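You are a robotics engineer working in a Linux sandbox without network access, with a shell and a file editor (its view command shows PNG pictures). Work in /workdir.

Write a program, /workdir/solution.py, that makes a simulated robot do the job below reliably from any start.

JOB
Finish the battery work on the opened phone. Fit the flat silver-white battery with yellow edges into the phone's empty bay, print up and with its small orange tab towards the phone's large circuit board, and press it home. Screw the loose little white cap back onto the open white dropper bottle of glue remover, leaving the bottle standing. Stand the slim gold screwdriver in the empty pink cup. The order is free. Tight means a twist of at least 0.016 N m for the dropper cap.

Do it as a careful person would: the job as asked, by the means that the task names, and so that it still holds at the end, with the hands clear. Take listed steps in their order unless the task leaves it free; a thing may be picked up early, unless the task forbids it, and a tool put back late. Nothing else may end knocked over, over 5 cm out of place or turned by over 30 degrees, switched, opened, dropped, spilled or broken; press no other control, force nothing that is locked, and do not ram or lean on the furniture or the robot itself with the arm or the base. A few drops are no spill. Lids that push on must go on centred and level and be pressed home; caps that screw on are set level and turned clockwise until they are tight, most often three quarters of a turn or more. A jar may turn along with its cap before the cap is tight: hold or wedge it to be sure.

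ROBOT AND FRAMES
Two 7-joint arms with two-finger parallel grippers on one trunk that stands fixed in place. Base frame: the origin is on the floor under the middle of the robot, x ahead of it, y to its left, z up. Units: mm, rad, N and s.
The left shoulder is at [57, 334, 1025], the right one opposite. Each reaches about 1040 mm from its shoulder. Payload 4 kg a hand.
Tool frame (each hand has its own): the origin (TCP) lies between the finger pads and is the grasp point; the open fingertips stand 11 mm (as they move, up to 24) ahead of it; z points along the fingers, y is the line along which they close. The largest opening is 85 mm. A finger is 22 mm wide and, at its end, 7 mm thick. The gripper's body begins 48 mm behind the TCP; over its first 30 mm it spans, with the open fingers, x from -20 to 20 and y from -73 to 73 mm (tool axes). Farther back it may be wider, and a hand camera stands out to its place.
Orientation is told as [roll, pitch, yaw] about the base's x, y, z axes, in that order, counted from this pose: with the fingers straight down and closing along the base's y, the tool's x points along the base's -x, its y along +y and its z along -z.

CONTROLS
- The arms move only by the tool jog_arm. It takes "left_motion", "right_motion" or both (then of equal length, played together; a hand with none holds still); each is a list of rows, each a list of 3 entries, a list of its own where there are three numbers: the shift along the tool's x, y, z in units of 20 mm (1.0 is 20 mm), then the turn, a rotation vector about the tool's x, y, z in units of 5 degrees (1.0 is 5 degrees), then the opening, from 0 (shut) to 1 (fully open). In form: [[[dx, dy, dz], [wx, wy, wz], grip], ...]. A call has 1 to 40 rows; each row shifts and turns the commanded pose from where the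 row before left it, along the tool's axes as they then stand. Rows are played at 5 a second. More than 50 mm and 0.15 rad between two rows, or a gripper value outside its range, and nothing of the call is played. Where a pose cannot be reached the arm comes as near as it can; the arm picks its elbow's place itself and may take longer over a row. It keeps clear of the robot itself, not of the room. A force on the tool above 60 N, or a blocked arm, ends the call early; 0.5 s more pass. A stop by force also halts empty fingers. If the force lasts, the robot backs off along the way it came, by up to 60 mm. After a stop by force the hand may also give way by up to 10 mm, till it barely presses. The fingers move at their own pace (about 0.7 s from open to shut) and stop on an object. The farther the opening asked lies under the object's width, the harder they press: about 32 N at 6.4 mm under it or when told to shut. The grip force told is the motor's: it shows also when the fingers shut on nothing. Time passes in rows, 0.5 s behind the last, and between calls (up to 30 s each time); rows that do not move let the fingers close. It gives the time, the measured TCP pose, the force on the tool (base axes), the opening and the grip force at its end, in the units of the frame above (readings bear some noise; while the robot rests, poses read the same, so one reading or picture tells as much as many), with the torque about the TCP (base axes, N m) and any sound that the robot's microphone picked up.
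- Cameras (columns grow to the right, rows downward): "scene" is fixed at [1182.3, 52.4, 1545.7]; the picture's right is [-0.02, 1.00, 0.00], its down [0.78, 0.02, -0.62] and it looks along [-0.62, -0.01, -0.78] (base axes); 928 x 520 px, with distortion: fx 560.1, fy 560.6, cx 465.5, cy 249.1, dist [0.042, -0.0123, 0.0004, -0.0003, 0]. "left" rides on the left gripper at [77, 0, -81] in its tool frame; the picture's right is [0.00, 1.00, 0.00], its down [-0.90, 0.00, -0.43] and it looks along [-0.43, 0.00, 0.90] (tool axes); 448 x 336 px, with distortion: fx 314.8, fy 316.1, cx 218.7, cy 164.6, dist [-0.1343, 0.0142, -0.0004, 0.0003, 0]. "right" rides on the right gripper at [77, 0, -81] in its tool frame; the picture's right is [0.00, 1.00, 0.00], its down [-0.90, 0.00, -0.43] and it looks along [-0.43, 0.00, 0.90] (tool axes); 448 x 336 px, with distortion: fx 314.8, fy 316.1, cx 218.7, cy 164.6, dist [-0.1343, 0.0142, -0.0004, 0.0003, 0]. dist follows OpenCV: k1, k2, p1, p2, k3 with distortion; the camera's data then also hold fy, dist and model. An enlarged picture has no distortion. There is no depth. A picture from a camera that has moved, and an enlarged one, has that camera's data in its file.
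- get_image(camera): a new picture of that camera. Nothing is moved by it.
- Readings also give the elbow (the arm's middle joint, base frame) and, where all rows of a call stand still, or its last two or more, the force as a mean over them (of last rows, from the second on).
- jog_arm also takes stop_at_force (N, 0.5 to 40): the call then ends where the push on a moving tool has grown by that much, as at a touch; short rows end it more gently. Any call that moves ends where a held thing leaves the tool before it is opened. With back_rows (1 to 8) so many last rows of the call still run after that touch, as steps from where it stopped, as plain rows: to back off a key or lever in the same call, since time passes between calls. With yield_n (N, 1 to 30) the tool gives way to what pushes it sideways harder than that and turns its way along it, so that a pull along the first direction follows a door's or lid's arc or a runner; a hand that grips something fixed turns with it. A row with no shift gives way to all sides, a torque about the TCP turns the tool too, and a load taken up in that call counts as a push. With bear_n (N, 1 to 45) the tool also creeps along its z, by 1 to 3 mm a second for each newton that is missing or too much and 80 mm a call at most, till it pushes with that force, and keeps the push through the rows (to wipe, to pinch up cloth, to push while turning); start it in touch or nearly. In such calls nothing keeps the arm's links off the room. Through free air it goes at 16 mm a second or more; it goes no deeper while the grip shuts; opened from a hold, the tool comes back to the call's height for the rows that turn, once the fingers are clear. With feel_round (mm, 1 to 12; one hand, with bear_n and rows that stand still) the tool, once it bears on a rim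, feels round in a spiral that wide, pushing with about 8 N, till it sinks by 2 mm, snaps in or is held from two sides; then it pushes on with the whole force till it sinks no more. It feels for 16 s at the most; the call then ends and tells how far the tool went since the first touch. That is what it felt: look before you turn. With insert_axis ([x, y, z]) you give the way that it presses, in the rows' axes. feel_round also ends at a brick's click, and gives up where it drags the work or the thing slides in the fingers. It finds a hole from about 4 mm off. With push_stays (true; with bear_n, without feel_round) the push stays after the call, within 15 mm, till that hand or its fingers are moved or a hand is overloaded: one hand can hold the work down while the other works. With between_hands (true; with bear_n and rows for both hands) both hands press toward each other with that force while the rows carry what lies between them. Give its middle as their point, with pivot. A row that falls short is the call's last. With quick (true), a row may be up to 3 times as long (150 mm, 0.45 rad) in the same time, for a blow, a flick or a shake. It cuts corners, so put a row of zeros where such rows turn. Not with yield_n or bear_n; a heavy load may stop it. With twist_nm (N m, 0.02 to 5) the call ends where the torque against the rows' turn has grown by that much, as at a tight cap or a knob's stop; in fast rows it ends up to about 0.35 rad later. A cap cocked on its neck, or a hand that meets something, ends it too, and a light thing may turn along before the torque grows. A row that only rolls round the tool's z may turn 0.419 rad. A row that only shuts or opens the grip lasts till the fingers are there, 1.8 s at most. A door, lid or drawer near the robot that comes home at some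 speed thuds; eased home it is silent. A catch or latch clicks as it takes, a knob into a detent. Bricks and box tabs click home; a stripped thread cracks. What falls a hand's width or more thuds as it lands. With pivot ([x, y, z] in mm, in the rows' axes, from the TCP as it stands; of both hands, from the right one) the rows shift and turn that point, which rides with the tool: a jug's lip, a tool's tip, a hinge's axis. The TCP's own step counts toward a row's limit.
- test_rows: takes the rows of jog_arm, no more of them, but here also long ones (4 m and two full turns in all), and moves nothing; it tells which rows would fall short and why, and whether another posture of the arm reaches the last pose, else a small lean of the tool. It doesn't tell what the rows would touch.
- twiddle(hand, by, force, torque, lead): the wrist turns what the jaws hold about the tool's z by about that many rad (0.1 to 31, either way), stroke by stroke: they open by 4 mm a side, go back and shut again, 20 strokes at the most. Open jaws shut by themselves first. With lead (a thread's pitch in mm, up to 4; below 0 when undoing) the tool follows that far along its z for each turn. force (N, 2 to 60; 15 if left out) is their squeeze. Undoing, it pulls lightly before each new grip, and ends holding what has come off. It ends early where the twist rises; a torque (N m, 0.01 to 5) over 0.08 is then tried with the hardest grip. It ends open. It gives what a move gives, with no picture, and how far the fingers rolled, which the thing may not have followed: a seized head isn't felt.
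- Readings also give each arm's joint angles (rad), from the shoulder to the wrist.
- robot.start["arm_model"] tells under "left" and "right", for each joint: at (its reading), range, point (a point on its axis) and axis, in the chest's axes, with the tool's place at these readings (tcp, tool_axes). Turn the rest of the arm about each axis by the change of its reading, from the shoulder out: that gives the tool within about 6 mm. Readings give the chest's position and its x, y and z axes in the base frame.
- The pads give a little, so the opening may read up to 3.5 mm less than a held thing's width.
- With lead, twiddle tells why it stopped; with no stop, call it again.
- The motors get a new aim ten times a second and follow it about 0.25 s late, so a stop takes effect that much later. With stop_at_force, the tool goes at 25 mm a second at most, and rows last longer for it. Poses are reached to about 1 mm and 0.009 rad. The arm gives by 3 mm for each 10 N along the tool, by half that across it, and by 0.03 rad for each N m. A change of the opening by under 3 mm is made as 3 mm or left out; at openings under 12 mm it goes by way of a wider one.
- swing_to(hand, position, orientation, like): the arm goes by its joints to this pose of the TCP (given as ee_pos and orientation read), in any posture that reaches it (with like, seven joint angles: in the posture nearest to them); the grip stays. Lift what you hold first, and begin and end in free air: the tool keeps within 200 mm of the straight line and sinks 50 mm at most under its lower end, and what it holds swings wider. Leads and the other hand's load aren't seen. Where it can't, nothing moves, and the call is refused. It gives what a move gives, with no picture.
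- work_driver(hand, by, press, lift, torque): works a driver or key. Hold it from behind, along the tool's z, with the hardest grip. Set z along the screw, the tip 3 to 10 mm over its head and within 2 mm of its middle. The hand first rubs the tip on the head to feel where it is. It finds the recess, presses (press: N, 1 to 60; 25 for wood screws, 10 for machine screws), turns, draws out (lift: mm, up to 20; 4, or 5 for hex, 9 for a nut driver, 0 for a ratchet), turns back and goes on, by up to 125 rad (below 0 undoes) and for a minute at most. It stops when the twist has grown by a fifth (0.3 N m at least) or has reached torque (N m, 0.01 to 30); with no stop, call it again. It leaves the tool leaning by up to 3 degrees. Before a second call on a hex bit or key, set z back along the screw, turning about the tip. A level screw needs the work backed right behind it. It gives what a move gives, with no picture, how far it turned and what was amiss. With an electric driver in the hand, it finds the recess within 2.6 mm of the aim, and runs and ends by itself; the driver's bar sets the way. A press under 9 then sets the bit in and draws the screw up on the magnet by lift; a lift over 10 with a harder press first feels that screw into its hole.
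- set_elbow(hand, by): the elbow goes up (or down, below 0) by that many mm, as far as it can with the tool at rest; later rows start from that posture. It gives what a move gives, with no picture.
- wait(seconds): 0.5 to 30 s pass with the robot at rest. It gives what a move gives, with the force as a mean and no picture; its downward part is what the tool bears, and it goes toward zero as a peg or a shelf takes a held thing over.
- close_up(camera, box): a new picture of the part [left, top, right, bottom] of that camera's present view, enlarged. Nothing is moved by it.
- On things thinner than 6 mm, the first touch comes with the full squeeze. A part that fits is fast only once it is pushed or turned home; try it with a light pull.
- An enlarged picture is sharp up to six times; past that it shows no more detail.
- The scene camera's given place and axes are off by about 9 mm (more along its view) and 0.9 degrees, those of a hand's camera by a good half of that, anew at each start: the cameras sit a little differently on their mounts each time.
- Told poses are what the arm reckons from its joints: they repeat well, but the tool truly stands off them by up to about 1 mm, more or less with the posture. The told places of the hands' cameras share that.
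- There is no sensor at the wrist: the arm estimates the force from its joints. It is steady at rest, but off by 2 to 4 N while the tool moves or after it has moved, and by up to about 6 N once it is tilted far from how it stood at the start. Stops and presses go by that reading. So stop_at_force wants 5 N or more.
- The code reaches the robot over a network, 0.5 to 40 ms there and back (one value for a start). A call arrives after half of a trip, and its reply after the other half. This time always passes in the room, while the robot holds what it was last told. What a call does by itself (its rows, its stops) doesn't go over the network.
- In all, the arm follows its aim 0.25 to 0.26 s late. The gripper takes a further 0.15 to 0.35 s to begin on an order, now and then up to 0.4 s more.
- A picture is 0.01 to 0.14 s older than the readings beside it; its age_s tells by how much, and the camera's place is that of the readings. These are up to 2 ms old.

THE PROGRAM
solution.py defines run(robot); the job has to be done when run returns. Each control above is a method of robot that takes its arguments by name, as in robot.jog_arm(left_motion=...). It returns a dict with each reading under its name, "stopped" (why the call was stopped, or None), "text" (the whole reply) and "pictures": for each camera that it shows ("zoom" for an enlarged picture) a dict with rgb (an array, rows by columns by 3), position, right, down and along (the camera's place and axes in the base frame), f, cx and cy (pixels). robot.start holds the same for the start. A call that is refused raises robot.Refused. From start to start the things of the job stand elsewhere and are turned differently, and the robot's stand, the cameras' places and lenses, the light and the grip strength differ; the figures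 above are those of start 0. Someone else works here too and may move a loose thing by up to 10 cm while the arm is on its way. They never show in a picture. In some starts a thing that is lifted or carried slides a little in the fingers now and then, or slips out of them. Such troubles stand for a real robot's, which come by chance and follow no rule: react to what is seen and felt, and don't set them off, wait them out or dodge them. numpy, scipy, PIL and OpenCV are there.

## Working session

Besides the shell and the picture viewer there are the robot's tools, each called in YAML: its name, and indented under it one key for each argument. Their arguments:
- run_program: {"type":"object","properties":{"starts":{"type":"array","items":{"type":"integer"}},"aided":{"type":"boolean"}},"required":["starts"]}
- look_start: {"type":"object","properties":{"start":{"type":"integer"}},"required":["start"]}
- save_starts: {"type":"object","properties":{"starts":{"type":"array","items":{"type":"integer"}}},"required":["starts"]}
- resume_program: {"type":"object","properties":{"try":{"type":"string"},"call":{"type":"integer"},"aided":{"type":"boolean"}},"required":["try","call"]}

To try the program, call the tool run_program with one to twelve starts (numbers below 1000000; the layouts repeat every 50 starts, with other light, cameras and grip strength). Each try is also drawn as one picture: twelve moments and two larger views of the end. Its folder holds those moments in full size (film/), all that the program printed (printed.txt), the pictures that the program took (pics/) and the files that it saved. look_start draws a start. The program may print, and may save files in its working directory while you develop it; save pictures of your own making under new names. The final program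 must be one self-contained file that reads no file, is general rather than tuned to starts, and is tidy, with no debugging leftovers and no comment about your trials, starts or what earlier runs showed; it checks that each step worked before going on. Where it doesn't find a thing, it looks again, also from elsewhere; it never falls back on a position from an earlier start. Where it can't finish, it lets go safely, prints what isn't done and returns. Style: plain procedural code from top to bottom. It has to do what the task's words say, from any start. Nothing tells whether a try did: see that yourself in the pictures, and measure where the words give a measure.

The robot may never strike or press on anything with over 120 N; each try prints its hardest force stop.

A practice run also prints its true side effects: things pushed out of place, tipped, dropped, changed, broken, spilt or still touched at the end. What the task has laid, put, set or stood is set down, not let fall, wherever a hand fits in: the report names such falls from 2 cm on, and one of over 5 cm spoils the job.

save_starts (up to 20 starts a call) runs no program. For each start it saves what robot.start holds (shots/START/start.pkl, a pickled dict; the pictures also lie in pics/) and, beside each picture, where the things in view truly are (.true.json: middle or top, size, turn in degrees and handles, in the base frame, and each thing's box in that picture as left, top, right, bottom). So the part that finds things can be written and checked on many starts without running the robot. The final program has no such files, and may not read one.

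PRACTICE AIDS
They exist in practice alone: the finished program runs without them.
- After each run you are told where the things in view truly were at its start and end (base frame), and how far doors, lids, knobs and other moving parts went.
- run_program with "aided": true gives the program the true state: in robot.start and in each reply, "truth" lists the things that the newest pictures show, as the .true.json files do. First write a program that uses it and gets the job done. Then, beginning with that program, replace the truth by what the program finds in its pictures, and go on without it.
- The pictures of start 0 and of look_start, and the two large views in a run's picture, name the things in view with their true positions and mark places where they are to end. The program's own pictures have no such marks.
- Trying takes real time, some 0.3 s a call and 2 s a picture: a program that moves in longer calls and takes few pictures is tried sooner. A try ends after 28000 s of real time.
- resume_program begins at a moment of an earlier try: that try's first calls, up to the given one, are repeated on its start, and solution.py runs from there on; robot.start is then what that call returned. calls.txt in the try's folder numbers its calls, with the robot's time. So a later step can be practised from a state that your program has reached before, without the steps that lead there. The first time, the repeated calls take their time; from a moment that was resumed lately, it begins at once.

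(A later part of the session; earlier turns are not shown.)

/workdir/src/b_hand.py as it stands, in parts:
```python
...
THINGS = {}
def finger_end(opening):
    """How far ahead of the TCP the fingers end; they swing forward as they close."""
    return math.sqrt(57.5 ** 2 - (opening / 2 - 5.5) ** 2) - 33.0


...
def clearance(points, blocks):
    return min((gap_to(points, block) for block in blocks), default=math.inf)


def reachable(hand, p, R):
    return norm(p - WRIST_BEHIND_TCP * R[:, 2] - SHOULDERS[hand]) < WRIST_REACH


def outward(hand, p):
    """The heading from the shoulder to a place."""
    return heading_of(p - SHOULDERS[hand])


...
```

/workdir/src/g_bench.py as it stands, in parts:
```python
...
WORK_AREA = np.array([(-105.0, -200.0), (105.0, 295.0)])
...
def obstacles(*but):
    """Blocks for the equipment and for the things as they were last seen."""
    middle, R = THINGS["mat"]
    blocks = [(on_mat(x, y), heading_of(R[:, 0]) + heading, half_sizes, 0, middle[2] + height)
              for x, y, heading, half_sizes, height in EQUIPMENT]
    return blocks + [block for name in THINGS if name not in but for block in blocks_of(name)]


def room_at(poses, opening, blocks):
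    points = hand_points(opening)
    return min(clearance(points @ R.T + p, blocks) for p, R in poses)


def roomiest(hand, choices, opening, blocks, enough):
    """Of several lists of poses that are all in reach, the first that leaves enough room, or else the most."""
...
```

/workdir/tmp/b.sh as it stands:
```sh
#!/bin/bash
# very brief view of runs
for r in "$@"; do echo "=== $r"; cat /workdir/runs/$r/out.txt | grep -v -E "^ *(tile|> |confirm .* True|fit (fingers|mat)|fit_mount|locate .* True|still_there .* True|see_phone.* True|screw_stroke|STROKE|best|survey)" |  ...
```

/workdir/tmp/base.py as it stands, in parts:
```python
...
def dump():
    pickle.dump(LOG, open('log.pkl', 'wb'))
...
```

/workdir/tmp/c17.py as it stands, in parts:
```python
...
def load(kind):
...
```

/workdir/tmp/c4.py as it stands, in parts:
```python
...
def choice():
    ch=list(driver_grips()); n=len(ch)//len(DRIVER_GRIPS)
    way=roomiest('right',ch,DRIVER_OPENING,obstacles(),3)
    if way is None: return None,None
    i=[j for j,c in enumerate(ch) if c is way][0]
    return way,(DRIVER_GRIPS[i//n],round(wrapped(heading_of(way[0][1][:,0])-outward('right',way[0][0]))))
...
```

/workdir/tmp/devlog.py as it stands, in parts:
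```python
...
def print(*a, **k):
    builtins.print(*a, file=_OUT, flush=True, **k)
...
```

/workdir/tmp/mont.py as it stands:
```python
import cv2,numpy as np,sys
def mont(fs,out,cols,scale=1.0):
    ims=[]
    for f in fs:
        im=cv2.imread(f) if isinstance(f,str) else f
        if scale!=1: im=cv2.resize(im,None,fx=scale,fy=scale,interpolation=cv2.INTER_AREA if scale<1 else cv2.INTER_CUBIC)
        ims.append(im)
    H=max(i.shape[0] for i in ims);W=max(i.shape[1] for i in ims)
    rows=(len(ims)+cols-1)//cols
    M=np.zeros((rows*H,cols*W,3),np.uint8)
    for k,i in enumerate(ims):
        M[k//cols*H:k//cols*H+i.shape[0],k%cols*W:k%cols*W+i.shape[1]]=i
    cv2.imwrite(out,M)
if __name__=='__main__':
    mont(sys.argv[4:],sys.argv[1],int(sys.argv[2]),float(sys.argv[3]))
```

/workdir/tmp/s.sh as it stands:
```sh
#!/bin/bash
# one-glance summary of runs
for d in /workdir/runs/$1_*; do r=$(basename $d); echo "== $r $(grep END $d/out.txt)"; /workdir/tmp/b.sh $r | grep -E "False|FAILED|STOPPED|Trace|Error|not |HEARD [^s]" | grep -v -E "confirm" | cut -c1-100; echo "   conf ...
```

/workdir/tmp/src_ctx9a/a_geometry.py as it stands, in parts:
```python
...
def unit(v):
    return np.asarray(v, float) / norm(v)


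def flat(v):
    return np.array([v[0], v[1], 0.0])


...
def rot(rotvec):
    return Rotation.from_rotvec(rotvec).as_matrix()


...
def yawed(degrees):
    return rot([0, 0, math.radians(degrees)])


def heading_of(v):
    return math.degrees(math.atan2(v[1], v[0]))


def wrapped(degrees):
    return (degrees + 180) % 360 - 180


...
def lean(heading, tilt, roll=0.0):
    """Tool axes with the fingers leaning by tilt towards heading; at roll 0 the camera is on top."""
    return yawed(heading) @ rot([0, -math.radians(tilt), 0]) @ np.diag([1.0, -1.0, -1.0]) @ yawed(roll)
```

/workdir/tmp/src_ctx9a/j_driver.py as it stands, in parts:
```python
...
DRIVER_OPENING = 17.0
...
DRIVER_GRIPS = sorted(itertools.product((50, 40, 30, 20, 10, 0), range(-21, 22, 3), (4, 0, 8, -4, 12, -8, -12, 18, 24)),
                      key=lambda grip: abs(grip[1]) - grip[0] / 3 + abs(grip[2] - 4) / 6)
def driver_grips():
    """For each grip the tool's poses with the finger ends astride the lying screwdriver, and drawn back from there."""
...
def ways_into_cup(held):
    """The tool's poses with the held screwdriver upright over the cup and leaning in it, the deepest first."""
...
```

run_program:
  starts: [29,39,37,38,12,13]
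  aided: true

```text
start 29: the program ran to its end; ended at 495 s after 312 calls; force stops 0; side effects: none; picture: runs/047_start29/film.png
truly, at the start (base frame, mm): opened phone middle [901.0, -87.0, 772.0], turned -99.0 degrees; glue remover bottle middle [915.0, 124.0, 779.0], turned 9.0 degrees; precision screwdriver middle [825.0, -203.0, 767.0], turned 0.0 degrees; cup top [875.0, -210.0, 767.0], turned -90.0 degrees; temperature down key middle [843.0, -323.0, 868.0], slid to -0.0 (shut 0.0, open 2.0); dropper cap middle [840.0, 150.0, 770.0], turned -90.0 degrees; air flow dial middle [833.0, -332.0, 834.0], turned to 120.0 degrees (shut 0.0, open 240.0); near clamp screw middle [836.0, 243.0, 772.0], turned to -0.0 degrees (shut -3240.0, open 3240.0); station power switch middle [818.0, -373.0, 829.0], turned to 12.0 degrees (shut -12.0, open 12.0); hot air handpiece middle [830.0, -439.0, 854.0], turned -108.0 degrees; tape scrap middle [869.0, 127.0, 760.0], turned -90.0 degrees; phone battery middle [867.0, 35.0, 765.0], turned -90.0 degrees; charging port board middle [832.0, -76.0, 768.0], turned -99.0 degrees; pen cup middle [875.0, -210.0, 793.0], turned -90.0 degrees; near holder jaw middle [884.0, 249.0, 776.0], slid to 0.0 (shut -18.0, open 18.0)
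truly, at the end (base frame, mm): opened phone middle [900.0, -86.0, 772.0], turned -98.0 degrees; glue remover bottle middle [912.0, 129.0, 779.0], turned -143.0 degrees; precision screwdriver middle [838.0, -227.0, 767.0], turned -138.0 degrees; cup top [875.0, -210.0, 767.0], turned -91.0 degrees; warm preset key middle [820.0, -374.0, 868.0], slid to -0.0 (shut 0.0, open 2.0); near clamp screw middle [836.0, 243.0, 772.0], turned to -0.0 degrees (shut -3240.0, open 3240.0); hot air handpiece middle [830.0, -439.0, 854.0], turned -108.0 degrees; temperature up key middle [833.0, -345.0, 868.0], slid to -0.0 (shut 0.0, open 2.0); station power switch middle [818.0, -373.0, 829.0], turned to 12.0 degrees (shut -12.0, open 12.0); temperature down key middle [843.0, -323.0, 868.0], slid to -0.0 (shut 0.0, open 2.0); air flow dial middle [833.0, -332.0, 834.0], turned to 120.0 degrees (shut 0.0, open 240.0); near holder jaw middle [884.0, 249.0, 776.0], slid to 0.0 (shut -18.0, open 18.0); tape scrap middle [869.0, 127.0, 760.0], turned -90.0 degrees; dropper cap middle [912.0, 129.0, 809.0], turned 146.0 degrees; board holder middle [918.0, 265.0, 770.0], turned -83.0 degrees; hot air station middle [888.0, -401.0, 843.0], turned -114.0 degrees
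truly, parts that move: temperature down key slides from 0 (shut) to 2 (open) mm: -0 at the start, -0 to -0 on the way, -0 at the end; air flow dial turns from 0 (shut) to 240 (open) degrees: 120 at the start, 120 to 120 on the way, 120 at the end; near clamp screw turns from -3240 (shut) to 3240 (open) degrees: -0 at the start, -0 to -0 on the way, -0 at the end; station power switch turns from -12 (shut) to 12 (open) degrees: 12 at the start, 12 to 12 on the way, 12 at the end; near holder jaw slides from -18 (shut) to 18 (open) mm: 0 at the start, 0 to 0 on the way, 0 at the end; far holder jaw slides from -18 (shut) to 18 (open) mm: 0 at the start, 0 to 0 on the way, 0 at the end; temperature up key slides from 0 (shut) to 2 (open) mm: -0 at the start, -0 to -0 on the way, -0 at the end; far clamp screw turns from -3240 (shut) to 3240 (open) degrees: 0 at the start, 0 to 0 on the way, 0 at the end

start 39: the program ran to its end; ended at 467 s after 288 calls; force stops 0; side effects: none; picture: runs/047_start39/film.png
truly, at the start (base frame, mm): opened phone middle [901.0, -87.0, 772.0], turned -99.0 degrees; glue remover bottle middle [905.0, 121.0, 779.0], turned 118.0 degrees; precision screwdriver middle [825.0, -203.0, 767.0], turned 0.0 degrees; cup top [875.0, -210.0, 767.0], turned -90.0 degrees; warm preset key middle [820.0, -374.0, 868.0], slid to -0.0 (shut 0.0, open 2.0); hot air handpiece middle [830.0, -439.0, 854.0], turned -108.0 degrees; station power switch middle [818.0, -373.0, 829.0], turned to 12.0 degrees (shut -12.0, open 12.0); air flow dial middle [833.0, -332.0, 834.0], turned to 120.0 degrees (shut 0.0, open 240.0); hot air station middle [888.0, -401.0, 843.0], turned -114.0 degrees; earthing lead middle [794.0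, -400.0, 701.0]; pen cup middle [875.0, -210.0, 793.0], turned -90.0 degrees; glue wad middle [881.0, -244.0, 763.0], turned -91.0 degrees; charging port board middle [832.0, -76.0, 768.0], turned -99.0 degrees; steel bracket middle [928.0, -308.0, 760.0], turned -90.0 degrees
truly, at the end (base frame, mm): opened phone middle [900.0, -88.0, 772.0], turned -99.0 degrees; glue remover bottle middle [904.0, 122.0, 779.0], turned -30.0 degrees; precision screwdriver middle [886.0, -210.0, 813.0], turned 111.0 degrees; cup top [875.0, -210.0, 767.0], turned -90.0 degrees; warm preset key middle [820.0, -374.0, 868.0], slid to -0.0 (shut 0.0, open 2.0); near clamp screw middle [836.0, 243.0, 772.0], turned to -0.0 degrees (shut -3240.0, open 3240.0); hot air handpiece middle [830.0, -439.0, 854.0], turned -108.0 degrees; temperature up key middle [833.0, -345.0, 868.0], slid to -0.0 (shut 0.0, open 2.0); station power switch middle [818.0, -373.0, 829.0], turned to 12.0 degrees (shut -12.0, open 12.0); temperature down key middle [843.0, -323.0, 868.0], slid to -0.0 (shut 0.0, open 2.0); air flow dial middle [833.0, -332.0, 834.0], turned to 120.0 degrees (shut 0.0, open 240.0); near holder jaw middle [884.0, 249.0, 776.0], slid to 0.0 (shut -18.0, open 18.0); dropper cap middle [904.0, 122.0, 809.0], turned 147.0 degrees; ribbon cable middle [825.0, 390.0, 761.0], turned 0.0 degrees; board holder middle [918.0, 265.0, 770.0], turned -83.0 degrees; board cover middle [870.0, 390.0, 761.0], turned -90.0 degrees
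truly, parts that move: warm preset key slides from 0 (shut) to 2 (open) mm: -0 at the start, -0 to -0 on the way, -0 at the end; station power switch turns from -12 (shut) to 12 (open) degrees: 12 at the start, 12 to 12 on the way, 12 at the end; air flow dial turns from 0 (shut) to 240 (open) degrees: 120 at the start, 120 to 120 on the way, 120 at the end; near clamp screw turns from -3240 (shut) to 3240 (open) degrees: -0 at the start, -0 to -0 on the way, -0 at the end; near holder jaw slides from -18 (shut) to 18 (open) mm: 0 at the start, 0 to 0 on the way, 0 at the end; temperature down key slides from 0 (shut) to 2 (open) mm: -0 at the start, -0 to -0 on the way, -0 at the end; far holder jaw slides from -18 (shut) to 18 (open) mm: 0 at the start, 0 to 0 on the way, 0 at the end; temperature up key slides from 0 (shut) to 2 (open) mm: -0 at the start, -0 to -0 on the way, -0 at the end

start 37: the program ran to its end; ended at 517 s after 318 calls; force stops 0; side effects: none; picture: runs/047_start37/film.png
truly, at the start (base frame, mm): opened phone middle [851.0, -37.0, 772.0], turned -99.0 degrees; glue remover bottle middle [821.0, 197.0, 779.0], turned 93.0 degrees; precision screwdriver middle [775.0, -153.0, 767.0], turned 0.0 degrees; cup top [855.0, -150.0, 767.0], turned -144.0 degrees; station power switch middle [768.0, -323.0, 829.0], turned to 12.0 degrees (shut -12.0, open 12.0); hot air handpiece middle [780.0, -389.0, 854.0], turned -108.0 degrees; air flow dial middle [783.0, -282.0, 834.0], turned to 120.0 degrees (shut 0.0, open 240.0); dropper cap middle [790.0, 200.0, 770.0], turned -90.0 degrees; earthing lead middle [744.0, -350.0, 701.0]; near clamp screw middle [786.0, 293.0, 772.0], turned to -0.0 degrees (shut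 -3240.0, open 3240.0); hot air station middle [838.0, -351.0, 843.0], turned -114.0 degrees; glue wad middle [831.0, -194.0, 763.0], turned -91.0 degrees; phone battery middle [817.0, 85.0, 765.0], turned -90.0 degrees; pen cup middle [855.0, -150.0, 793.0], turned -144.0 degrees; charging port board middle [782.0, -26.0, 768.0], turned -99.0 degrees; near holder jaw middle [834.0, 299.0, 776.0], slid to 0.0 (shut -18.0, open 18.0)
truly, at the end (base frame, mm): opened phone middle [849.0, -34.0, 772.0], turned -99.0 degrees; glue remover bottle middle [893.0, 210.0, 779.0], turned -59.0 degrees; precision screwdriver middle [865.0, -148.0, 813.0], turned 135.0 degrees; cup top [855.0, -150.0, 767.0], turned -144.0 degrees; warm preset key middle [770.0, -324.0, 868.0], slid to -0.0 (shut 0.0, open 2.0); hot air handpiece middle [780.0, -389.0, 854.0], turned -108.0 degrees; near clamp screw middle [786.0, 293.0, 772.0], turned to -0.0 degrees (shut -3240.0, open 3240.0); temperature up key middle [783.0, -295.0, 868.0], slid to -0.0 (shut 0.0, open 2.0); station power switch middle [768.0, -323.0, 829.0], turned to 12.0 degrees (shut -12.0, open 12.0); tape scrap middle [819.0, 177.0, 760.0], turned -90.0 degrees; air flow dial middle [783.0, -282.0, 834.0], turned to 120.0 degrees (shut 0.0, open 240.0); near holder jaw middle [834.0, 299.0, 776.0], slid to 0.0 (shut -18.0, open 18.0); dropper cap middle [893.0, 210.0, 809.0], turned 148.0 degrees; charging port board middle [780.0, -24.0, 768.0], turned -99.0 degrees; hot air station middle [838.0, -351.0, 843.0], turned -114.0 degrees; board holder middle [868.0, 315.0, 770.0], turned -83.0 degrees
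truly, parts that move: station power switch turns from -12 (shut) to 12 (open) degrees: 12 at the start, 12 to 12 on the way, 12 at the end; air flow dial turns from 0 (shut) to 240 (open) degrees: 120 at the start, 120 to 120 on the way, 120 at the end; near clamp screw turns from -3240 (shut) to 3240 (open) degrees: -0 at the start, -0 to -0 on the way, -0 at the end; near holder jaw slides from -18 (shut) to 18 (open) mm: 0 at the start, 0 to 0 on the way, 0 at the end; temperature down key slides from 0 (shut) to 2 (open) mm: -0 at the start, -0 to -0 on the way, -0 at the end; far holder jaw slides from -18 (shut) to 18 (open) mm: 0 at the start, 0 to 0 on the way, 0 at the end; temperature up key slides from 0 (shut) to 2 (open) mm: -0 at the start, -0 to -0 on the way, -0 at the end; far clamp screw turns from -3240 (shut) to 3240 (open) degrees: 0 at the start, 0 to 0 on the way, 0 at the end

start 38: the program ran to its end; ended at 500 s after 330 calls; force stops 0; side effects: none; picture: runs/047_start38/film.png
truly, at the start (base frame, mm): opened phone middle [801.0, -87.0, 772.0], turned -99.0 degrees; glue remover bottle middle [791.0, 146.0, 779.0], turned 11.0 degrees; precision screwdriver middle [725.0, -203.0, 767.0], turned 0.0 degrees; cup top [775.0, -210.0, 767.0], turned -90.0 degrees; temperature down key middle [743.0, -323.0, 868.0], slid to -0.0 (shut 0.0, open 2.0); temperature up key middle [733.0, -345.0, 868.0], slid to -0.0 (shut 0.0, open 2.0); warm preset key middle [720.0, -374.0, 868.0], slid to -0.0 (shut 0.0, open 2.0); air flow dial middle [733.0, -332.0, 834.0], turned to 120.0 degrees (shut 0.0, open 240.0); station power switch middle [718.0, -373.0, 829.0], turned to 12.0 degrees (shut -12.0, open 12.0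); hot air handpiece middle [730.0, -439.0, 854.0], turned -108.0 degrees; pen cup middle [775.0, -210.0, 793.0], turned -90.0 degrees; charging port board middle [732.0, -76.0, 768.0], turned -99.0 degrees; glue wad middle [781.0, -244.0, 763.0], turned -91.0 degrees; hot air station middle [788.0, -401.0, 843.0], turned -114.0 degrees; volume key middle [808.0, -150.0, 764.0], turned -90.0 degrees; near clamp screw middle [736.0, 243.0, 772.0], turned to -0.0 degrees (shut -3240.0, open 3240.0)
truly, at the end (base frame, mm): opened phone middle [800.0, -86.0, 772.0], turned -98.0 degrees; glue remover bottle middle [845.0, 141.0, 779.0], turned -173.0 degrees; precision screwdriver middle [785.0, -208.0, 813.0], turned 110.0 degrees; cup top [775.0, -210.0, 767.0], turned -90.0 degrees; warm preset key middle [720.0, -374.0, 868.0], slid to -0.0 (shut 0.0, open 2.0); temperature up key middle [733.0, -345.0, 868.0], slid to -0.0 (shut 0.0, open 2.0); hot air handpiece middle [730.0, -439.0, 854.0], turned -108.0 degrees; near clamp screw middle [736.0, 243.0, 772.0], turned to -0.0 degrees (shut -3240.0, open 3240.0); temperature down key middle [743.0, -323.0, 868.0], slid to -0.0 (shut 0.0, open 2.0); station power switch middle [718.0, -373.0, 829.0], turned to 12.0 degrees (shut -12.0, open 12.0); air flow dial middle [733.0, -332.0, 834.0], turned to 120.0 degrees (shut 0.0, open 240.0); near holder jaw middle [784.0, 249.0, 776.0], slid to 0.0 (shut -18.0, open 18.0); tape scrap middle [769.0, 127.0, 760.0], turned -90.0 degrees; dropper cap middle [845.0, 141.0, 809.0], turned 113.0 degrees; board holder middle [818.0, 265.0, 770.0], turned -83.0 degrees; hot air station middle [788.0, -401.0, 843.0], turned -114.0 degrees
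truly, parts that move: temperature down key slides from 0 (shut) to 2 (open) mm: -0 at the start, -0 to -0 on the way, -0 at the end; temperature up key slides from 0 (shut) to 2 (open) mm: -0 at the start, -0 to -0 on the way, -0 at the end; warm preset key slides from 0 (shut) to 2 (open) mm: -0 at the start, -0 to -0 on the way, -0 at the end; air flow dial turns from 0 (shut) to 240 (open) degrees: 120 at the start, 120 to 120 on the way, 120 at the end; station power switch turns from -12 (shut) to 12 (open) degrees: 12 at the start, 12 to 12 on the way, 12 at the end; near clamp screw turns from -3240 (shut) to 3240 (open) degrees: -0 at the start, -0 to -0 on the way, -0 at the end; near holder jaw slides from -18 (shut) to 18 (open) mm: 0 at the start, 0 to 0 on the way, 0 at the end; far holder jaw slides from -18 (shut) to 18 (open) mm: 0 at the start, 0 to 0 on the way, 0 at the end

start 12: the program ran to its end; ended at 483 s after 309 calls; force stops 0; side effects: none; picture: runs/047_start12/film.png
truly, at the start (base frame, mm): opened phone middle [851.0, 13.0, 772.0], turned -99.0 degrees; glue remover bottle middle [864.0, 275.0, 779.0], turned -116.0 degrees; precision screwdriver middle [775.0, -103.0, 767.0], turned 0.0 degrees; cup top [825.0, -110.0, 767.0], turned -90.0 degrees; warm preset key middle [770.0, -274.0, 868.0], slid to -0.0 (shut 0.0, open 2.0); temperature up key middle [783.0, -244.0, 868.0], slid to -0.0 (shut 0.0, open 2.0); temperature down key middle [793.0, -223.0, 868.0], slid to -0.0 (shut 0.0, open 2.0); station power switch middle [768.0, -273.0, 829.0], turned to 12.0 degrees (shut -12.0, open 12.0); air flow dial middle [784.0, -232.0, 834.0], turned to 120.0 degrees (shut 0.0, open 240.0); hot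 air handpiece middle [780.0, -338.0, 854.0], turned -108.0 degrees; pen cup middle [825.0, -110.0, 793.0], turned -90.0 degrees; hot air station middle [838.0, -301.0, 843.0], turned -114.0 degrees; earthing lead middle [744.0, -300.0, 701.0]; glue wad middle [831.0, -143.0, 763.0], turned -91.0 degrees; charging port board middle [782.0, 24.0, 768.0], turned -99.0 degrees; near clamp screw middle [786.0, 343.0, 772.0], turned to -0.0 degrees (shut -3240.0, open 3240.0)
truly, at the end (base frame, mm): opened phone middle [851.0, 15.0, 772.0], turned -99.0 degrees; glue remover bottle middle [864.0, 276.0, 779.0], turned 82.0 degrees; precision screwdriver middle [835.0, -107.0, 813.0], turned 136.0 degrees; cup top [825.0, -110.0, 767.0], turned -90.0 degrees; hot air handpiece middle [780.0, -338.0, 854.0], turned -108.0 degrees; tape scrap middle [819.0, 227.0, 760.0], turned -90.0 degrees; near clamp screw middle [786.0, 343.0, 772.0], turned to -0.0 degrees (shut -3240.0, open 3240.0); dropper cap middle [864.0, 276.0, 809.0], turned 150.0 degrees; charging port board middle [783.0, 26.0, 768.0], turned -99.0 degrees; near holder jaw middle [834.0, 350.0, 776.0], slid to 0.0 (shut -18.0, open 18.0); phone battery middle [844.0, 16.0, 773.0], turned -97.0 degrees; foam scrap middle [897.0, 198.0, 761.0], turned -90.0 degrees; hot air station middle [838.0, -301.0, 843.0], turned -114.0 degrees; repair mat middle [852.0, 26.0, 761.0], turned -88.0 degrees; board holder middle [867.0, 365.0, 770.0], turned -83.0 degrees; far holder jaw middle [903.0, 358.0, 776.0], slid to 0.0 (shut -18.0, open 18.0)
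truly, parts that move: warm preset key slides from 0 (shut) to 2 (open) mm: -0 at the start, -0 to -0 on the way, -0 at the end; temperature up key slides from 0 (shut) to 2 (open) mm: -0 at the start, -0 to -0 on the way, -0 at the end; temperature down key slides from 0 (shut) to 2 (open) mm: -0 at the start, -0 to -0 on the way, -0 at the end; station power switch turns from -12 (shut) to 12 (open) degrees: 12 at the start, 12 to 12 on the way, 12 at the end; air flow dial turns from 0 (shut) to 240 (open) degrees: 120 at the start, 120 to 120 on the way, 120 at the end; near clamp screw turns from -3240 (shut) to 3240 (open) degrees: -0 at the start, -0 to -0 on the way, -0 at the end; near holder jaw slides from -18 (shut) to 18 (open) mm: 0 at the start, 0 to 0 on the way, 0 at the end; far holder jaw slides from -18 (shut) to 18 (open) mm: 0 at the start, 0 to 0 on the way, 0 at the end

start 13: the program ran to its end; ended at 508 s after 318 calls; force stops 0; side effects: none; picture: runs/047_start13/film.png
truly, at the start (base frame, mm): opened phone middle [801.0, -37.0, 772.0], turned -99.0 degrees; glue remover bottle middle [762.0, 157.0, 779.0], turned -104.0 degrees; precision screwdriver middle [725.0, -153.0, 767.0], turned 0.0 degrees; cup top [775.0, -160.0, 767.0], turned -90.0 degrees; dropper cap middle [740.0, 200.0, 770.0], turned -90.0 degrees; phone battery middle [767.0, 85.0, 765.0], turned -90.0 degrees; near clamp screw middle [736.0, 293.0, 772.0], turned to -0.0 degrees (shut -3240.0, open 3240.0); tape scrap middle [769.0, 177.0, 760.0], turned -90.0 degrees; charging port board middle [732.0, -26.0, 768.0], turned -99.0 degrees; near holder jaw middle [784.0, 299.0, 776.0], slid to 0.0 (shut -18.0, open 18.0); warm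 preset key middle [720.0, -324.0, 868.0], slid to -0.0 (shut 0.0, open 2.0); temperature up key middle [733.0, -295.0, 868.0], slid to -0.0 (shut 0.0, open 2.0); temperature down key middle [743.0, -273.0, 868.0], slid to -0.0 (shut 0.0, open 2.0); air flow dial middle [733.0, -282.0, 834.0], turned to 120.0 degrees (shut 0.0, open 240.0); foam scrap middle [847.0, 148.0, 761.0], turned -90.0 degrees; station power switch middle [718.0, -323.0, 829.0], turned to 12.0 degrees (shut -12.0, open 12.0)
truly, at the end (base frame, mm): opened phone middle [801.0, -37.0, 772.0], turned -99.0 degrees; glue remover bottle middle [763.0, 157.0, 779.0], turned 104.0 degrees; precision screwdriver middle [785.0, -158.0, 813.0], turned 119.0 degrees; cup top [775.0, -160.0, 767.0], turned -90.0 degrees; dropper cap middle [763.0, 157.0, 809.0], turned 140.0 degrees; warm preset key middle [720.0, -324.0, 868.0], slid to -0.0 (shut 0.0, open 2.0); hot air handpiece middle [730.0, -389.0, 854.0], turned -108.0 degrees; temperature up key middle [733.0, -295.0, 868.0], slid to -0.0 (shut 0.0, open 2.0); station power switch middle [718.0, -323.0, 829.0], turned to 12.0 degrees (shut -12.0, open 12.0); tape scrap middle [769.0, 177.0, 760.0], turned -90.0 degrees; temperature down key middle [743.0, -273.0, 868.0], slid to -0.0 (shut 0.0, open 2.0); air flow dial middle [733.0, -282.0, 834.0], turned to 120.0 degrees (shut 0.0, open 240.0); hot air station middle [788.0, -351.0, 843.0], turned -114.0 degrees; board holder middle [818.0, 315.0, 770.0], turned -83.0 degrees; foam scrap middle [847.0, 148.0, 761.0], turned -90.0 degrees; charging port board middle [732.0, -26.0, 768.0], turned -99.0 degrees
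truly, parts that move: near clamp screw turns from -3240 (shut) to 3240 (open) degrees: -0 at the start, -0 to -0 on the way, -0 at the end; near holder jaw slides from -18 (shut) to 18 (open) mm: 0 at the start, 0 to 0 on the way, 0 at the end; warm preset key slides from 0 (shut) to 2 (open) mm: -0 at the start, -0 to -0 on the way, -0 at the end; temperature up key slides from 0 (shut) to 2 (open) mm: -0 at the start, -0 to -0 on the way, -0 at the end; temperature down key slides from 0 (shut) to 2 (open) mm: -0 at the start, -0 to -0 on the way, -0 at the end; air flow dial turns from 0 (shut) to 240 (open) degrees: 120 at the start, 120 to 120 on the way, 120 at the end; station power switch turns from -12 (shut) to 12 (open) degrees: 12 at the start, 12 to 12 on the way, 12 at the end; far holder jaw slides from -18 (shut) to 18 (open) mm: 0 at the start, 0 to 0 on the way, 0 at the end
```

```bash
cd /workdir && tmp/s.sh 047; sed -n '/> put_driver/,$p' runs/047_start29/out.txt | grep -v tile | cut -c1-190; cat runs/047_start29/printed.txt | tail -5
```

```text
== 047_start12 END 483.1 calls 309 pics 69 real 807
   confirms failed:  1 phone  heights: 38.49 38.59  snap: 1  phone [851.0, 15.0, 772.0] -99.0 4 battery [844.0, 16.0, 773.0] -97.0 4 
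== 047_start13 END 507.8 calls 318 pics 86 real 844
   confirms failed:  5 phone  heights: 38.53 38.53  snap: 1  phone [801.0, -37.0, 772.0] -99.0 4 battery [794.0, -36.0, 773.0] -99.0 4 
== 047_start29 END 495.2 calls 312 pics 79 real 810
 STOPPED: stopped in row 5 (left hand): the held thing left the tool; the commanded pose is now the 
 MOVE FAILED left ([856.6 34.4 804.84] E[179.9 -44.7 -0.2]) at ([857.2 34.4 805.6] E[179.9 -44.7 -0.
 lay_battery -> False t 118.7
 HEARD thud 466.3
 STOPPED: stopped in row 7 (right hand): the held thing left the tool; the commanded pose is now the
 MOVE FAILED right ([868.31 -210.47 944.7 ] E[-180. 78.4 -171.6]) at ([868.5 -250.2 908.6] E[150.1 2
 travel right -> False t 466.3
 stand_driver -> False t 466.3
 driver_in_cup -> False t 479.5
put_driver_away -> False t 488.4
The screwdriver does not stand in the cup.
   confirms failed:  1 phone 1 bottle  heights: 38.44 38.38  snap: 1  phone [900.0, -86.0, 772.0] -98.0 4 battery [893.0, -85.0, 773.0] -99.0 4 
== 047_start37 END 516.9 calls 318 pics 81 real 867
 still_there bottle -> False t 203.4
 set_cap_on -> False t 203.4
 carry_cap -> False t 211.3
   confirms failed:  1 phone 2 bottle  heights: 38.67 38.80  snap: 1  phone [849.0, -34.0, 772.0] -99.0 3 battery [842.0, -33.0, 773.0] -98.0 3 
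== 047_start38 END 499.8 calls 330 pics 77 real 816
 still_there bottle -> False t 186.9
 set_cap_on -> False t 186.9
 carry_cap -> False t 194.0
   confirms failed:  2 bottle  heights: 38.31 38.31  snap: 1  phone [800.0, -86.0, 772.0] -98.0 4 battery [793.0, -85.0, 773.0] -98.0 4 
== 047_start39 END 466.6 calls 288 pics 64 real 787
   confirms failed:  heights: 38.49 38.33  snap: 1  phone [900.0, -88.0, 772.0] -99.0 4 battery [893.0, -87.0, 773.0] -99.0 4 
> put_driver_away  t 429.2 call 270
  > locate cup t 429.2 call 270
      best cup ([ 875.75 -210.3   762.31] E[-0.1 -0.   0. ] 0.94) #66
      best cup ([ 874.82 -210.22  762.09] E[-0.   0.1 -0. ] 0.92) #67
    confirm cup -> True t 435.9
  locate cup -> True t 435.9
  > locate driver t 435.9 call 274
      best driver ([ 825.12 -202.82  766.71] E[ 0.3 89.5 89.7] 0.94) #69
      best driver ([ 825.15 -203.53  766.74] E[ 0.2 89.4 89.8] 0.94) #70
    confirm driver -> True t 443.0
  locate driver -> True t 443.0
    best driver ([ 824.06 -202.56  766.58] E[ 0.3 89.3 89.5] 0.93) #71
  still_there driver -> True t 452.7
    best cup ([ 874.43 -209.41  762.26] E[-0.1 -0.   0. ] 0.92) #72
  still_there cup -> True t 452.7
  > pick_driver  t 452.7 call 286
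    feel -0.3 True went [  2.1   0.3 -10.5] heel [ 824.3 -262.8  762.1] F [-0.4, 0.1, 2.9]
    width 11.2 tool ([ 819.  -253.3  786.3] E[168.3  -4.2  90.1]) low 759.0 N 34.5 [-2.6, -0.1, 5.4]
  pick_driver  -> ([49.16  0.   23.93] E[ -72.9  -77.8 -106.6]) t 463.1
  > stand_driver  t 463.1 call 292
    TRUTH driver [825.0, -203.0, 840.0] -3.0 91 t 463.1
      TRUTH driver [838.0, -227.0, 767.0] -138.0 90 t 464.4
      HEARD thud 466.3
      STOPPED: stopped in row 7 (right hand): the held thing left the tool; the commanded pose is now the measured  466.3
      MOVE FAILED right ([ 868.31 -210.47  944.7 ] E[-180.    78.4 -171.6]) at ([ 868.5 -250.2  908.6] E[150.1  29.3 117.3]) [0.26 0.94 0.14 1.07 0.36 0.51 1.71]
    travel right -> False t 466.3
  stand_driver  -> False t 466.3
  > set_down  t 466.3 call 294
  set_down  -> None t 466.3
    best cup ([ 875.11 -209.81  762.34] E[-0.1 -0.   0. ] 0.95) #73
    best driver ([ 892.03 -194.4   814.46] E[-180.   -29.6  -20. ] 0.35) #73
    best cup ([ 873.94 -210.04  762.28] E[-0.1  0.  -0. ] 0.89) #74
    best driver ([ 890.45 -197.    815.1 ] E[178.8 -32.  -40. ] 0.33) #74
  driver_in_cup  -> False t 479.5
  > locate cup t 479.5 call 302
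      best cup ([ 875.35 -210.08  762.25] E[-0.1 -0.  -0. ] 0.94) #75
      best cup ([ 875.19 -210.37  762.08] E[-0.  0. -0.] 0.87) #76
    confirm cup -> True t 483.9
  locate cup -> True t 483.9
  > locate driver t 483.9 call 306
      best driver ([ 837.33 -227.09  766.81] E[ -0.7  89.7 130.7] 0.91) #77
      best driver ([ 837.19 -227.59  766.89] E[179.3  90.  -49.2] 0.86) #78
    confirm driver -> True t 488.4
  locate driver -> True t 488.4
  roomiest right -> None t 488.4
put_driver_away  -> False t 488.4
The screwdriver does not stand in the cup.
END 495.2 calls 312 pics 79 real 810
   phone [900.0, -86.0, 772.0] -98.0 4
   bottle [912.0, 129.0, 779.0] -143.0 0
   driver [838.0, -227.0, 767.0] -138.0 90
   cap [912.0, 129.0, 809.0] 146.0 0
   battery [893.0, -85.0, 773.0] -99.0 4
   cup [875.0, -210.0, 793.0] -91.0 0
```

```bash
cd /workdir && ls runs/047_start29/film | head -20; cat tmp/off.py | head -30; cat > tmp/g1.py <<'E'
import sys,pickle,glob
import numpy as np
src=''.join(open(f).read() for f in sorted(glob.glob('/workdir/src/[a-k]_*.py')))
exec(src)
L=pickle.load(open('/workdir/runs/047_start29/log.pkl','rb'))
e=L[-1]; THINGS.update(e['things']); THINGS['driver']=e['best'][-1][-1][:2]
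print({k:v[0].round(1) for k,v in THINGS.items()})
print(THINGS['driver'][1][:,2])
B=obstacles()
rows=[]
for g,way in zip(itertools.chain.from_iterable([x]*1 for x in DRIVER_GRIPS),driver_grips()):
    rows.append((room_at(way,DRIVER_OPENING,B),g,[round(room_at(way,DRIVER_OPENING,[b]),1) for b in B],all(reachable('right',*w) for w in way)))
print(len(list(driver_grips())),len(DRIVER_GRIPS))
rows.sort(key=lambda r:-r[0])
for r in rows[:8]: print(r)
E
python tmp/g1.py
```

```text
00_0s.png
01_27s.png
02_55s.png
03_80s.png
04_105s.png
05_135s.png
06_173s.png
07_219s.png
08_272s.png
09_337s.png
10_418s.png
11_495s.png
import pickle,sys,glob,time
sys.path.insert(0,'/workdir/tmp')
from mont import mont
for f in sorted(glob.glob('/workdir/src/[a-g]_*.py')): exec(open(f).read())
np.set_printoptions(precision=2, suppress=True, linewidth=200)
def conv(v):
    v=dict(v,rgb=v['rgb'].astype(np.float32),free=v['free'].astype(np.float32))
    if 'lens' not in v:
        K=np.array([[v['focal'][0],0,v['middle'][0]],[0,v['focal'][1],v['middle'][1]],[0,0,1]])
        v['lens']=K; v['rgb']=cv2.undistort(v['rgb'],K,v['dist']); v['free']=cv2.undistort(v['free'],K,v['dist'])
    return v
def logs(pat):
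    for d in sorted(sum([glob.glob('/workdir/runs/'+g) for g in pat.split(',')],[])):
        L=pickle.load(open(d+'/log.pkl','rb'))
        for l in L: l['view']=conv(l['view'])
        yield d.split('/')[-1],L
def V(L,tag): return [l['view'] for l in L if l['tag']==tag]
def draw(view,kind,p,R,scale=1):
    im=cv2.resize(view['rgb'][...,::-1].astype(np.uint8),None,fx=scale,fy=scale,interpolation=cv2.INTER_CUBIC)
    e=edges_of(kind,view,p,R,kind['spacing']/1.5); u,n=edges_in_picture(view,e,p,R)
    for a,b,s in zip((u+0.5)*scale-0.5,n,e[:,9]):
        cv2.line(im,tuple((a*16).astype(int)),tuple(((a+b*3)*16).astype(int)),(0,0,255) if s else (0,200,0),1,cv2.LINE_AA,4)
    return im
def euler(R): return Rotation.from_matrix(R).as_euler('xyz',degrees=True)
{'mat': array([902.1, -74.1, 762.2]), 'phone': array([888.1, -84.4, 769. ]), 'cup': array([ 875.4, -210.1,  762.2]), 'bottle': array([911.7, 129.7, 759.2]), 'battery': array([885.6, -84.7, 773.7]), 'driver': array([ 837.2, -227.6,  766.9])}
[-6.62386287e-01  7.49162305e-01 -4.97926562e-04]
1620 810
(np.float64(-2.9648847716042894), (30, -21, 0), [np.float64(30.0), np.float64(269.2), np.float64(381.3), np.float64(-1.8), np.float64(34.3), np.float64(21.8), np.float64(87.8), np.float64(-3.0), np.float64(297.4), np.float64(300.1)], False)
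(np.float64(-2.9648847716042894), (30, -21, 8), [np.float64(8.3), np.float64(269.2), np.float64(417.7), np.float64(-1.8), np.float64(34.3), np.float64(21.8), np.float64(87.8), np.float64(-3.0), np.float64(321.8), np.float64(325.5)], False)
(np.float64(-3.341561610628787), (0, -18, 0), [np.float64(120.9), np.float64(310.3), np.float64(397.2), np.float64(-2.9), np.float64(14.2), np.float64(-2.4), np.float64(100.7), np.float64(-3.3), np.float64(327.2), np.float64(330.5)], True)
(np.float64(-4.086006535515125), (0, 12, -4), [np.float64(22.1), np.float64(273.4), np.float64(386.6), np.float64(-4.1), np.float64(31.7), np.float64(21.8), np.float64(90.6), np.float64(-0.3), np.float64(301.5), np.float64(304.1)], False)
(np.float64(-4.086006535515125), (0, 12, 12), [np.float64(10.6), np.float64(274.5), np.float64(421.4), np.float64(-4.1), np.float64(31.7), np.float64(21.8), np.float64(90.6), np.float64(-0.3), np.float64(325.3), np.float64(329.0)], False)
(np.float64(-4.686748609019105), (10, -9, 24), [np.float64(116.9), np.float64(305.7), np.float64(394.1), np.float64(-3.4), np.float64(15.2), np.float64(-0.7), np.float64(98.3), np.float64(-4.7), np.float64(323.6), np.float64(326.9)], False)
(np.float64(-5.134795319908079), (0, -18, -12), [np.float64(30.0), np.float64(257.5), np.float64(372.9), np.float64(5.0), np.float64(41.2), np.float64(27.0), np.float64(80.6), np.float64(-5.1), np.float64(289.4), np.float64(291.9)], False)
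(np.float64(-5.134795319908079), (0, 18, -12), [np.float64(7.1), np.float64(257.5), np.float64(411.8), np.float64(5.0), np.float64(41.2), np.float64(27.0), np.float64(80.6), np.float64(-5.1), np.float64(315.9), np.float64(319.8)], False)
```

View /workdir/runs/047_start29/film.png

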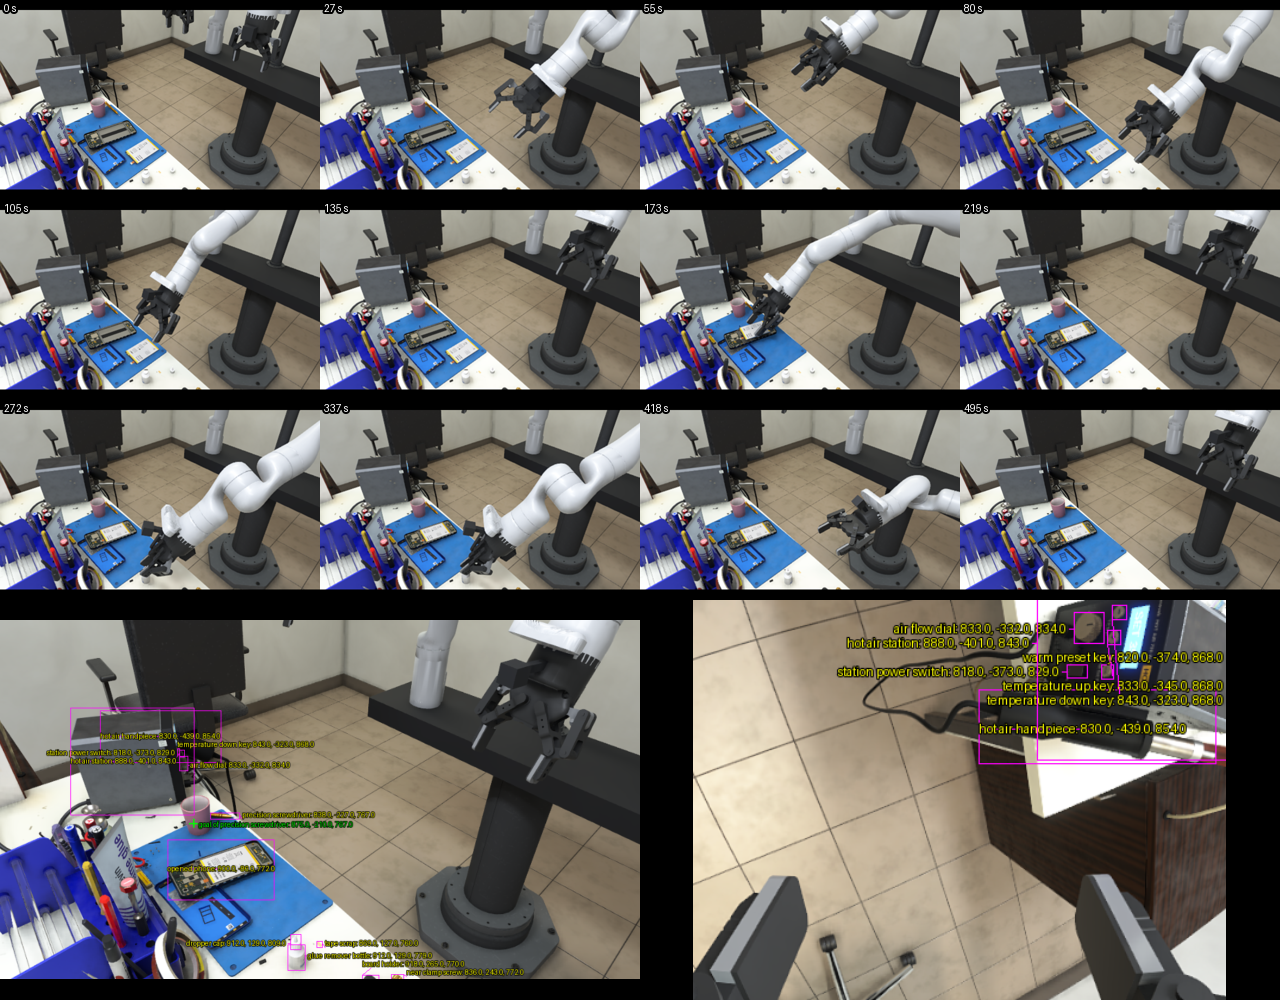

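```bash
cd /workdir && nproc && cat > tmp/g2.py <<'E'
import sys,pickle,glob,time
import numpy as np
from multiprocessing import Pool
src=''.join(open(f).read() for f in sorted(glob.glob('/workdir/src/[a-k]_*.py')))
exec(src)
def setup(seed):
    r=np.random.default_rng(seed)
    o=np.array([r.choice([-50,0,50]),r.choice([-50,0,50]),0.])
    THINGS.clear()
    THINGS['mat']=(np.array([851,-24,762.5])+o,yawed(2))
    THINGS['phone']=(np.array([838,-35,769.])+o,yawed(-9))
    THINGS['cup']=(np.array([825,-160,762.5])+o if r.random()<0.6 else np.array([r.uniform(835,860),r.uniform(-160,-145),762.5])+o,np.eye(3))
    while True:
        p=np.array([r.uniform(750,870),r.uniform(-225,-90),767.3])+o; R=yawed(r.uniform(0,360))@rot([0,math.pi/2,0])
        pts=p+np.outer(np.linspace(-53,53,22),R[:,2])
        if clearance(pts,obstacles())>0: break
    THINGS['driver']=(p,R); return o
def job(seed):
    o=setup(seed); t=time.time()
    way=roomiest('right',driver_grips(),DRIVER_OPENING,obstacles(),3)
    ok=False
    if way:
        p,R=way[0]; q,Q=THINGS['driver']; held=(R.T@(q-p),R.T@Q)
        ok=bool(roomiest('right',ways_into_cup(held),30,obstacles(),4))
    return seed,o[0],bool(way),ok,time.time()-t
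if __name__=='__main__':
    with Pool(4) as P: res=P.map(job,range(240))
    a=np.array(res,float)
    for x in (-50,0,50):
        m=a[:,1]==x; print(x,m.sum(),a[m,2].mean(),a[m,3].mean(),a[m,4].max())
    pickle.dump(res,open('/workdir/tmp/g2.pkl','wb'))
E
OMP_NUM_THREADS=1 python tmp/g2.py
```

```text
2
-50 68 0.7058823529411765 0.7058823529411765 3.9882471561431885
0 85 0.788235294117647 0.788235294117647 2.4640190601348877
50 87 0.6091954022988506 0.6091954022988506 1.052440881729126
```

```bash
cd /workdir && cat > tmp/g3.py <<'E'
import sys
sys.path.insert(0,'/workdir/tmp')
from g2 import *
import g2
LOOSE = sorted(itertools.product((50, 25, 0, -20, -33), range(-30, 31, 10), range(-45, 46, 15)), key=lambda g: abs(g[1]) + abs(g[2]) / 2)
def grips(G, hand='right'):
    p, R = THINGS["driver"]
    axis = unit(flat(R[:, 2]))
    rolls = [roll for roll in (0, 180) if -100 < wrapped(heading_of(axis) + roll - outward(hand, p)) < 165]
    for (behind, across, along), roll in itertools.product(G, rolls):
        turn = rot(math.radians(across) * axis) @ lean(heading_of(axis), along)
        yield [(p - behind * R[:, 2] - turn @ [-along / 3, 0, finger_end(10) - 4 + back], turn @ yawed(roll)) for back in (0, 70)]
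def inside(pts):
    m,R=THINGS['mat']; q=((pts-m)@R)[:,:2]
    return (q>WORK_AREA[0]).all() and (q<WORK_AREA[1]).all()
def ways():
    p,R=THINGS['driver']
    line=p+np.outer(np.linspace(-53,53,12),R[:,2])
    shifts=[l*yawed(h)[:,0] for h in range(0,360,30) for l in (25,50)]
    shifts=[by for by in shifts if clearance(np.vstack([line+by*s for s in (0.3,0.6,1)]),obstacles())>3 and inside(line[5:7]+by)]
    shifts.sort(key=lambda by:-clearance(line+by,obstacles('phone')))
    for by in shifts[:4]:
        for way in grips(LOOSE):
            yield way+[(way[0][0]+by,way[0][1])]
def job2(seed):
    o=setup(seed); t=time.time()
    anyg=bool(roomiest('right',grips(LOOSE),17,obstacles(),3))
    p0=THINGS['driver'][0]-o; h=heading_of(THINGS['driver'][1][:,2]); n=0; ok=False
    for n in range(1,4):
        way=roomiest('right',ways(),17,obstacles(),3) if anyg else None
        if not way: break
        THINGS['driver']=(THINGS['driver'][0]+way[2][0]-way[0][0],THINGS['driver'][1])
        if roomiest('right',driver_grips(),17,obstacles(),3): ok=True; break
    return seed,o[0],o[1],*(p0-THINGS['cup'][0]+o)[:2].round(),round(h),anyg,ok,n,round(time.time()-t)
if __name__=='__main__':
    res=pickle.load(open('/workdir/tmp/g2.pkl','rb'))
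    with Pool(2) as P: out=P.map(job2,[r[0] for r in res if not r[2]])
    a=np.array(out,float); np.set_printoptions(suppress=True,linewidth=200,threshold=10000)
    print(len(a),a[:,6].mean(),a[:,7].mean(),a[:,9].max()); print(a[a[:,7]==0].astype(int))
E
OMP_NUM_THREADS=1 timeout 560 python tmp/g3.py
```

```text
72 0.6944444444444444 0.3888888888888889 7.0
[[   0   50    0   35   17  -97    0    0    1    0]
 [   2   50  -50   23  -53 -144    0    0    1    0]
 [   3   50  -50   13  -50  141    0    0    1    0]
 [   4   50   50   42  -54 -141    0    0    1    0]
 [   8   50  -50  -48  -62  172    1    0    3    0]
 [  10   50   50   24  -45 -175    0    0    1    0]
 [  15   50   50    0   48 -160    1    0    3    0]
 [  33   50    0   34  -31 -148    0    0    1    0]
 [  36    0  -50   32  -11 -114    1    0    1    1]
 [  39   50    0   38   25  -85    0    0    1    0]
 [  40    0   50  -26   59  171    1    0    1    2]
 [  41    0   50   14  -30 -176    0    0    1    0]
 [  52   50    0  -13  -64 -162    1    0    3    1]
 [  69  -50    0   29   34  172    1    0    3    7]
 [  74  -50   50   41   40 -175    1    0    3    2]
 [  79  -50   50   36  -60   31    0    0    1    0]
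 [  83   50  -50   18  -44  154    0    0    1    0]
 [  85   50  -50   20  -34 -121    1    0    1    0]
 [ 101  -50   50   42  -35  -70    1    0    2    3]
 [ 102    0  -50   24  -25 -113    1    0    2    1]
 [ 110    0   50   30  -56 -107    0    0    1    0]
 [ 113  -50  -50   45    2   61    1    0    2    2]
 [ 121  -50    0    6   62  151    1    0    3    2]
 [ 134   50   50  -44  -53  171    1    0    3    0]
 [ 151   50    0   10   28  170    0    0    1    0]
 [ 154  -50    0   19  -57 -171    1    0    3    3]
 [ 163    0   50   35   -6  120    0    0    1    0]
 [ 166   50   50   10  -34  -21    0    0    1    0]
 [ 171   50  -50  -71   38 -164    1    0    3    0]
 [ 181   50   50  -10   38  165    1    0    3    1]
 [ 190  -50    0   34   19  -13    1    0    1    3]
 [ 191  -50   50    5  -54 -156    1    0    3    4]
 [ 192   50    0   30   21   96    0    0    1    0]
 [ 195  -50  -50   19  -24 -142    0    0    1    0]
 [ 201  -50   50  -13  -45 -165    1    0    3    3]
 [ 208   50   50   21   33  -54    0    0    1    0]
 [ 215   50   50   44   50 -172    0    0    1    0]
 [ 219  -50   50   11  -30  175    0    0    1    1]
 [ 221    0    0   33   26  115    1    0    2    1]
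 [ 224   50    0    1  -30  -26    0    0    1    0]
 [ 225   50    0   45  -34 -124    0    0    1    0]
 [ 234    0   50   29  -42 -138    0    0    1    0]
 [ 236    0   50   35   34  144    1    0    3    1]
 [ 239   50  -50   38   18  -59    1    0    2    0]]
```

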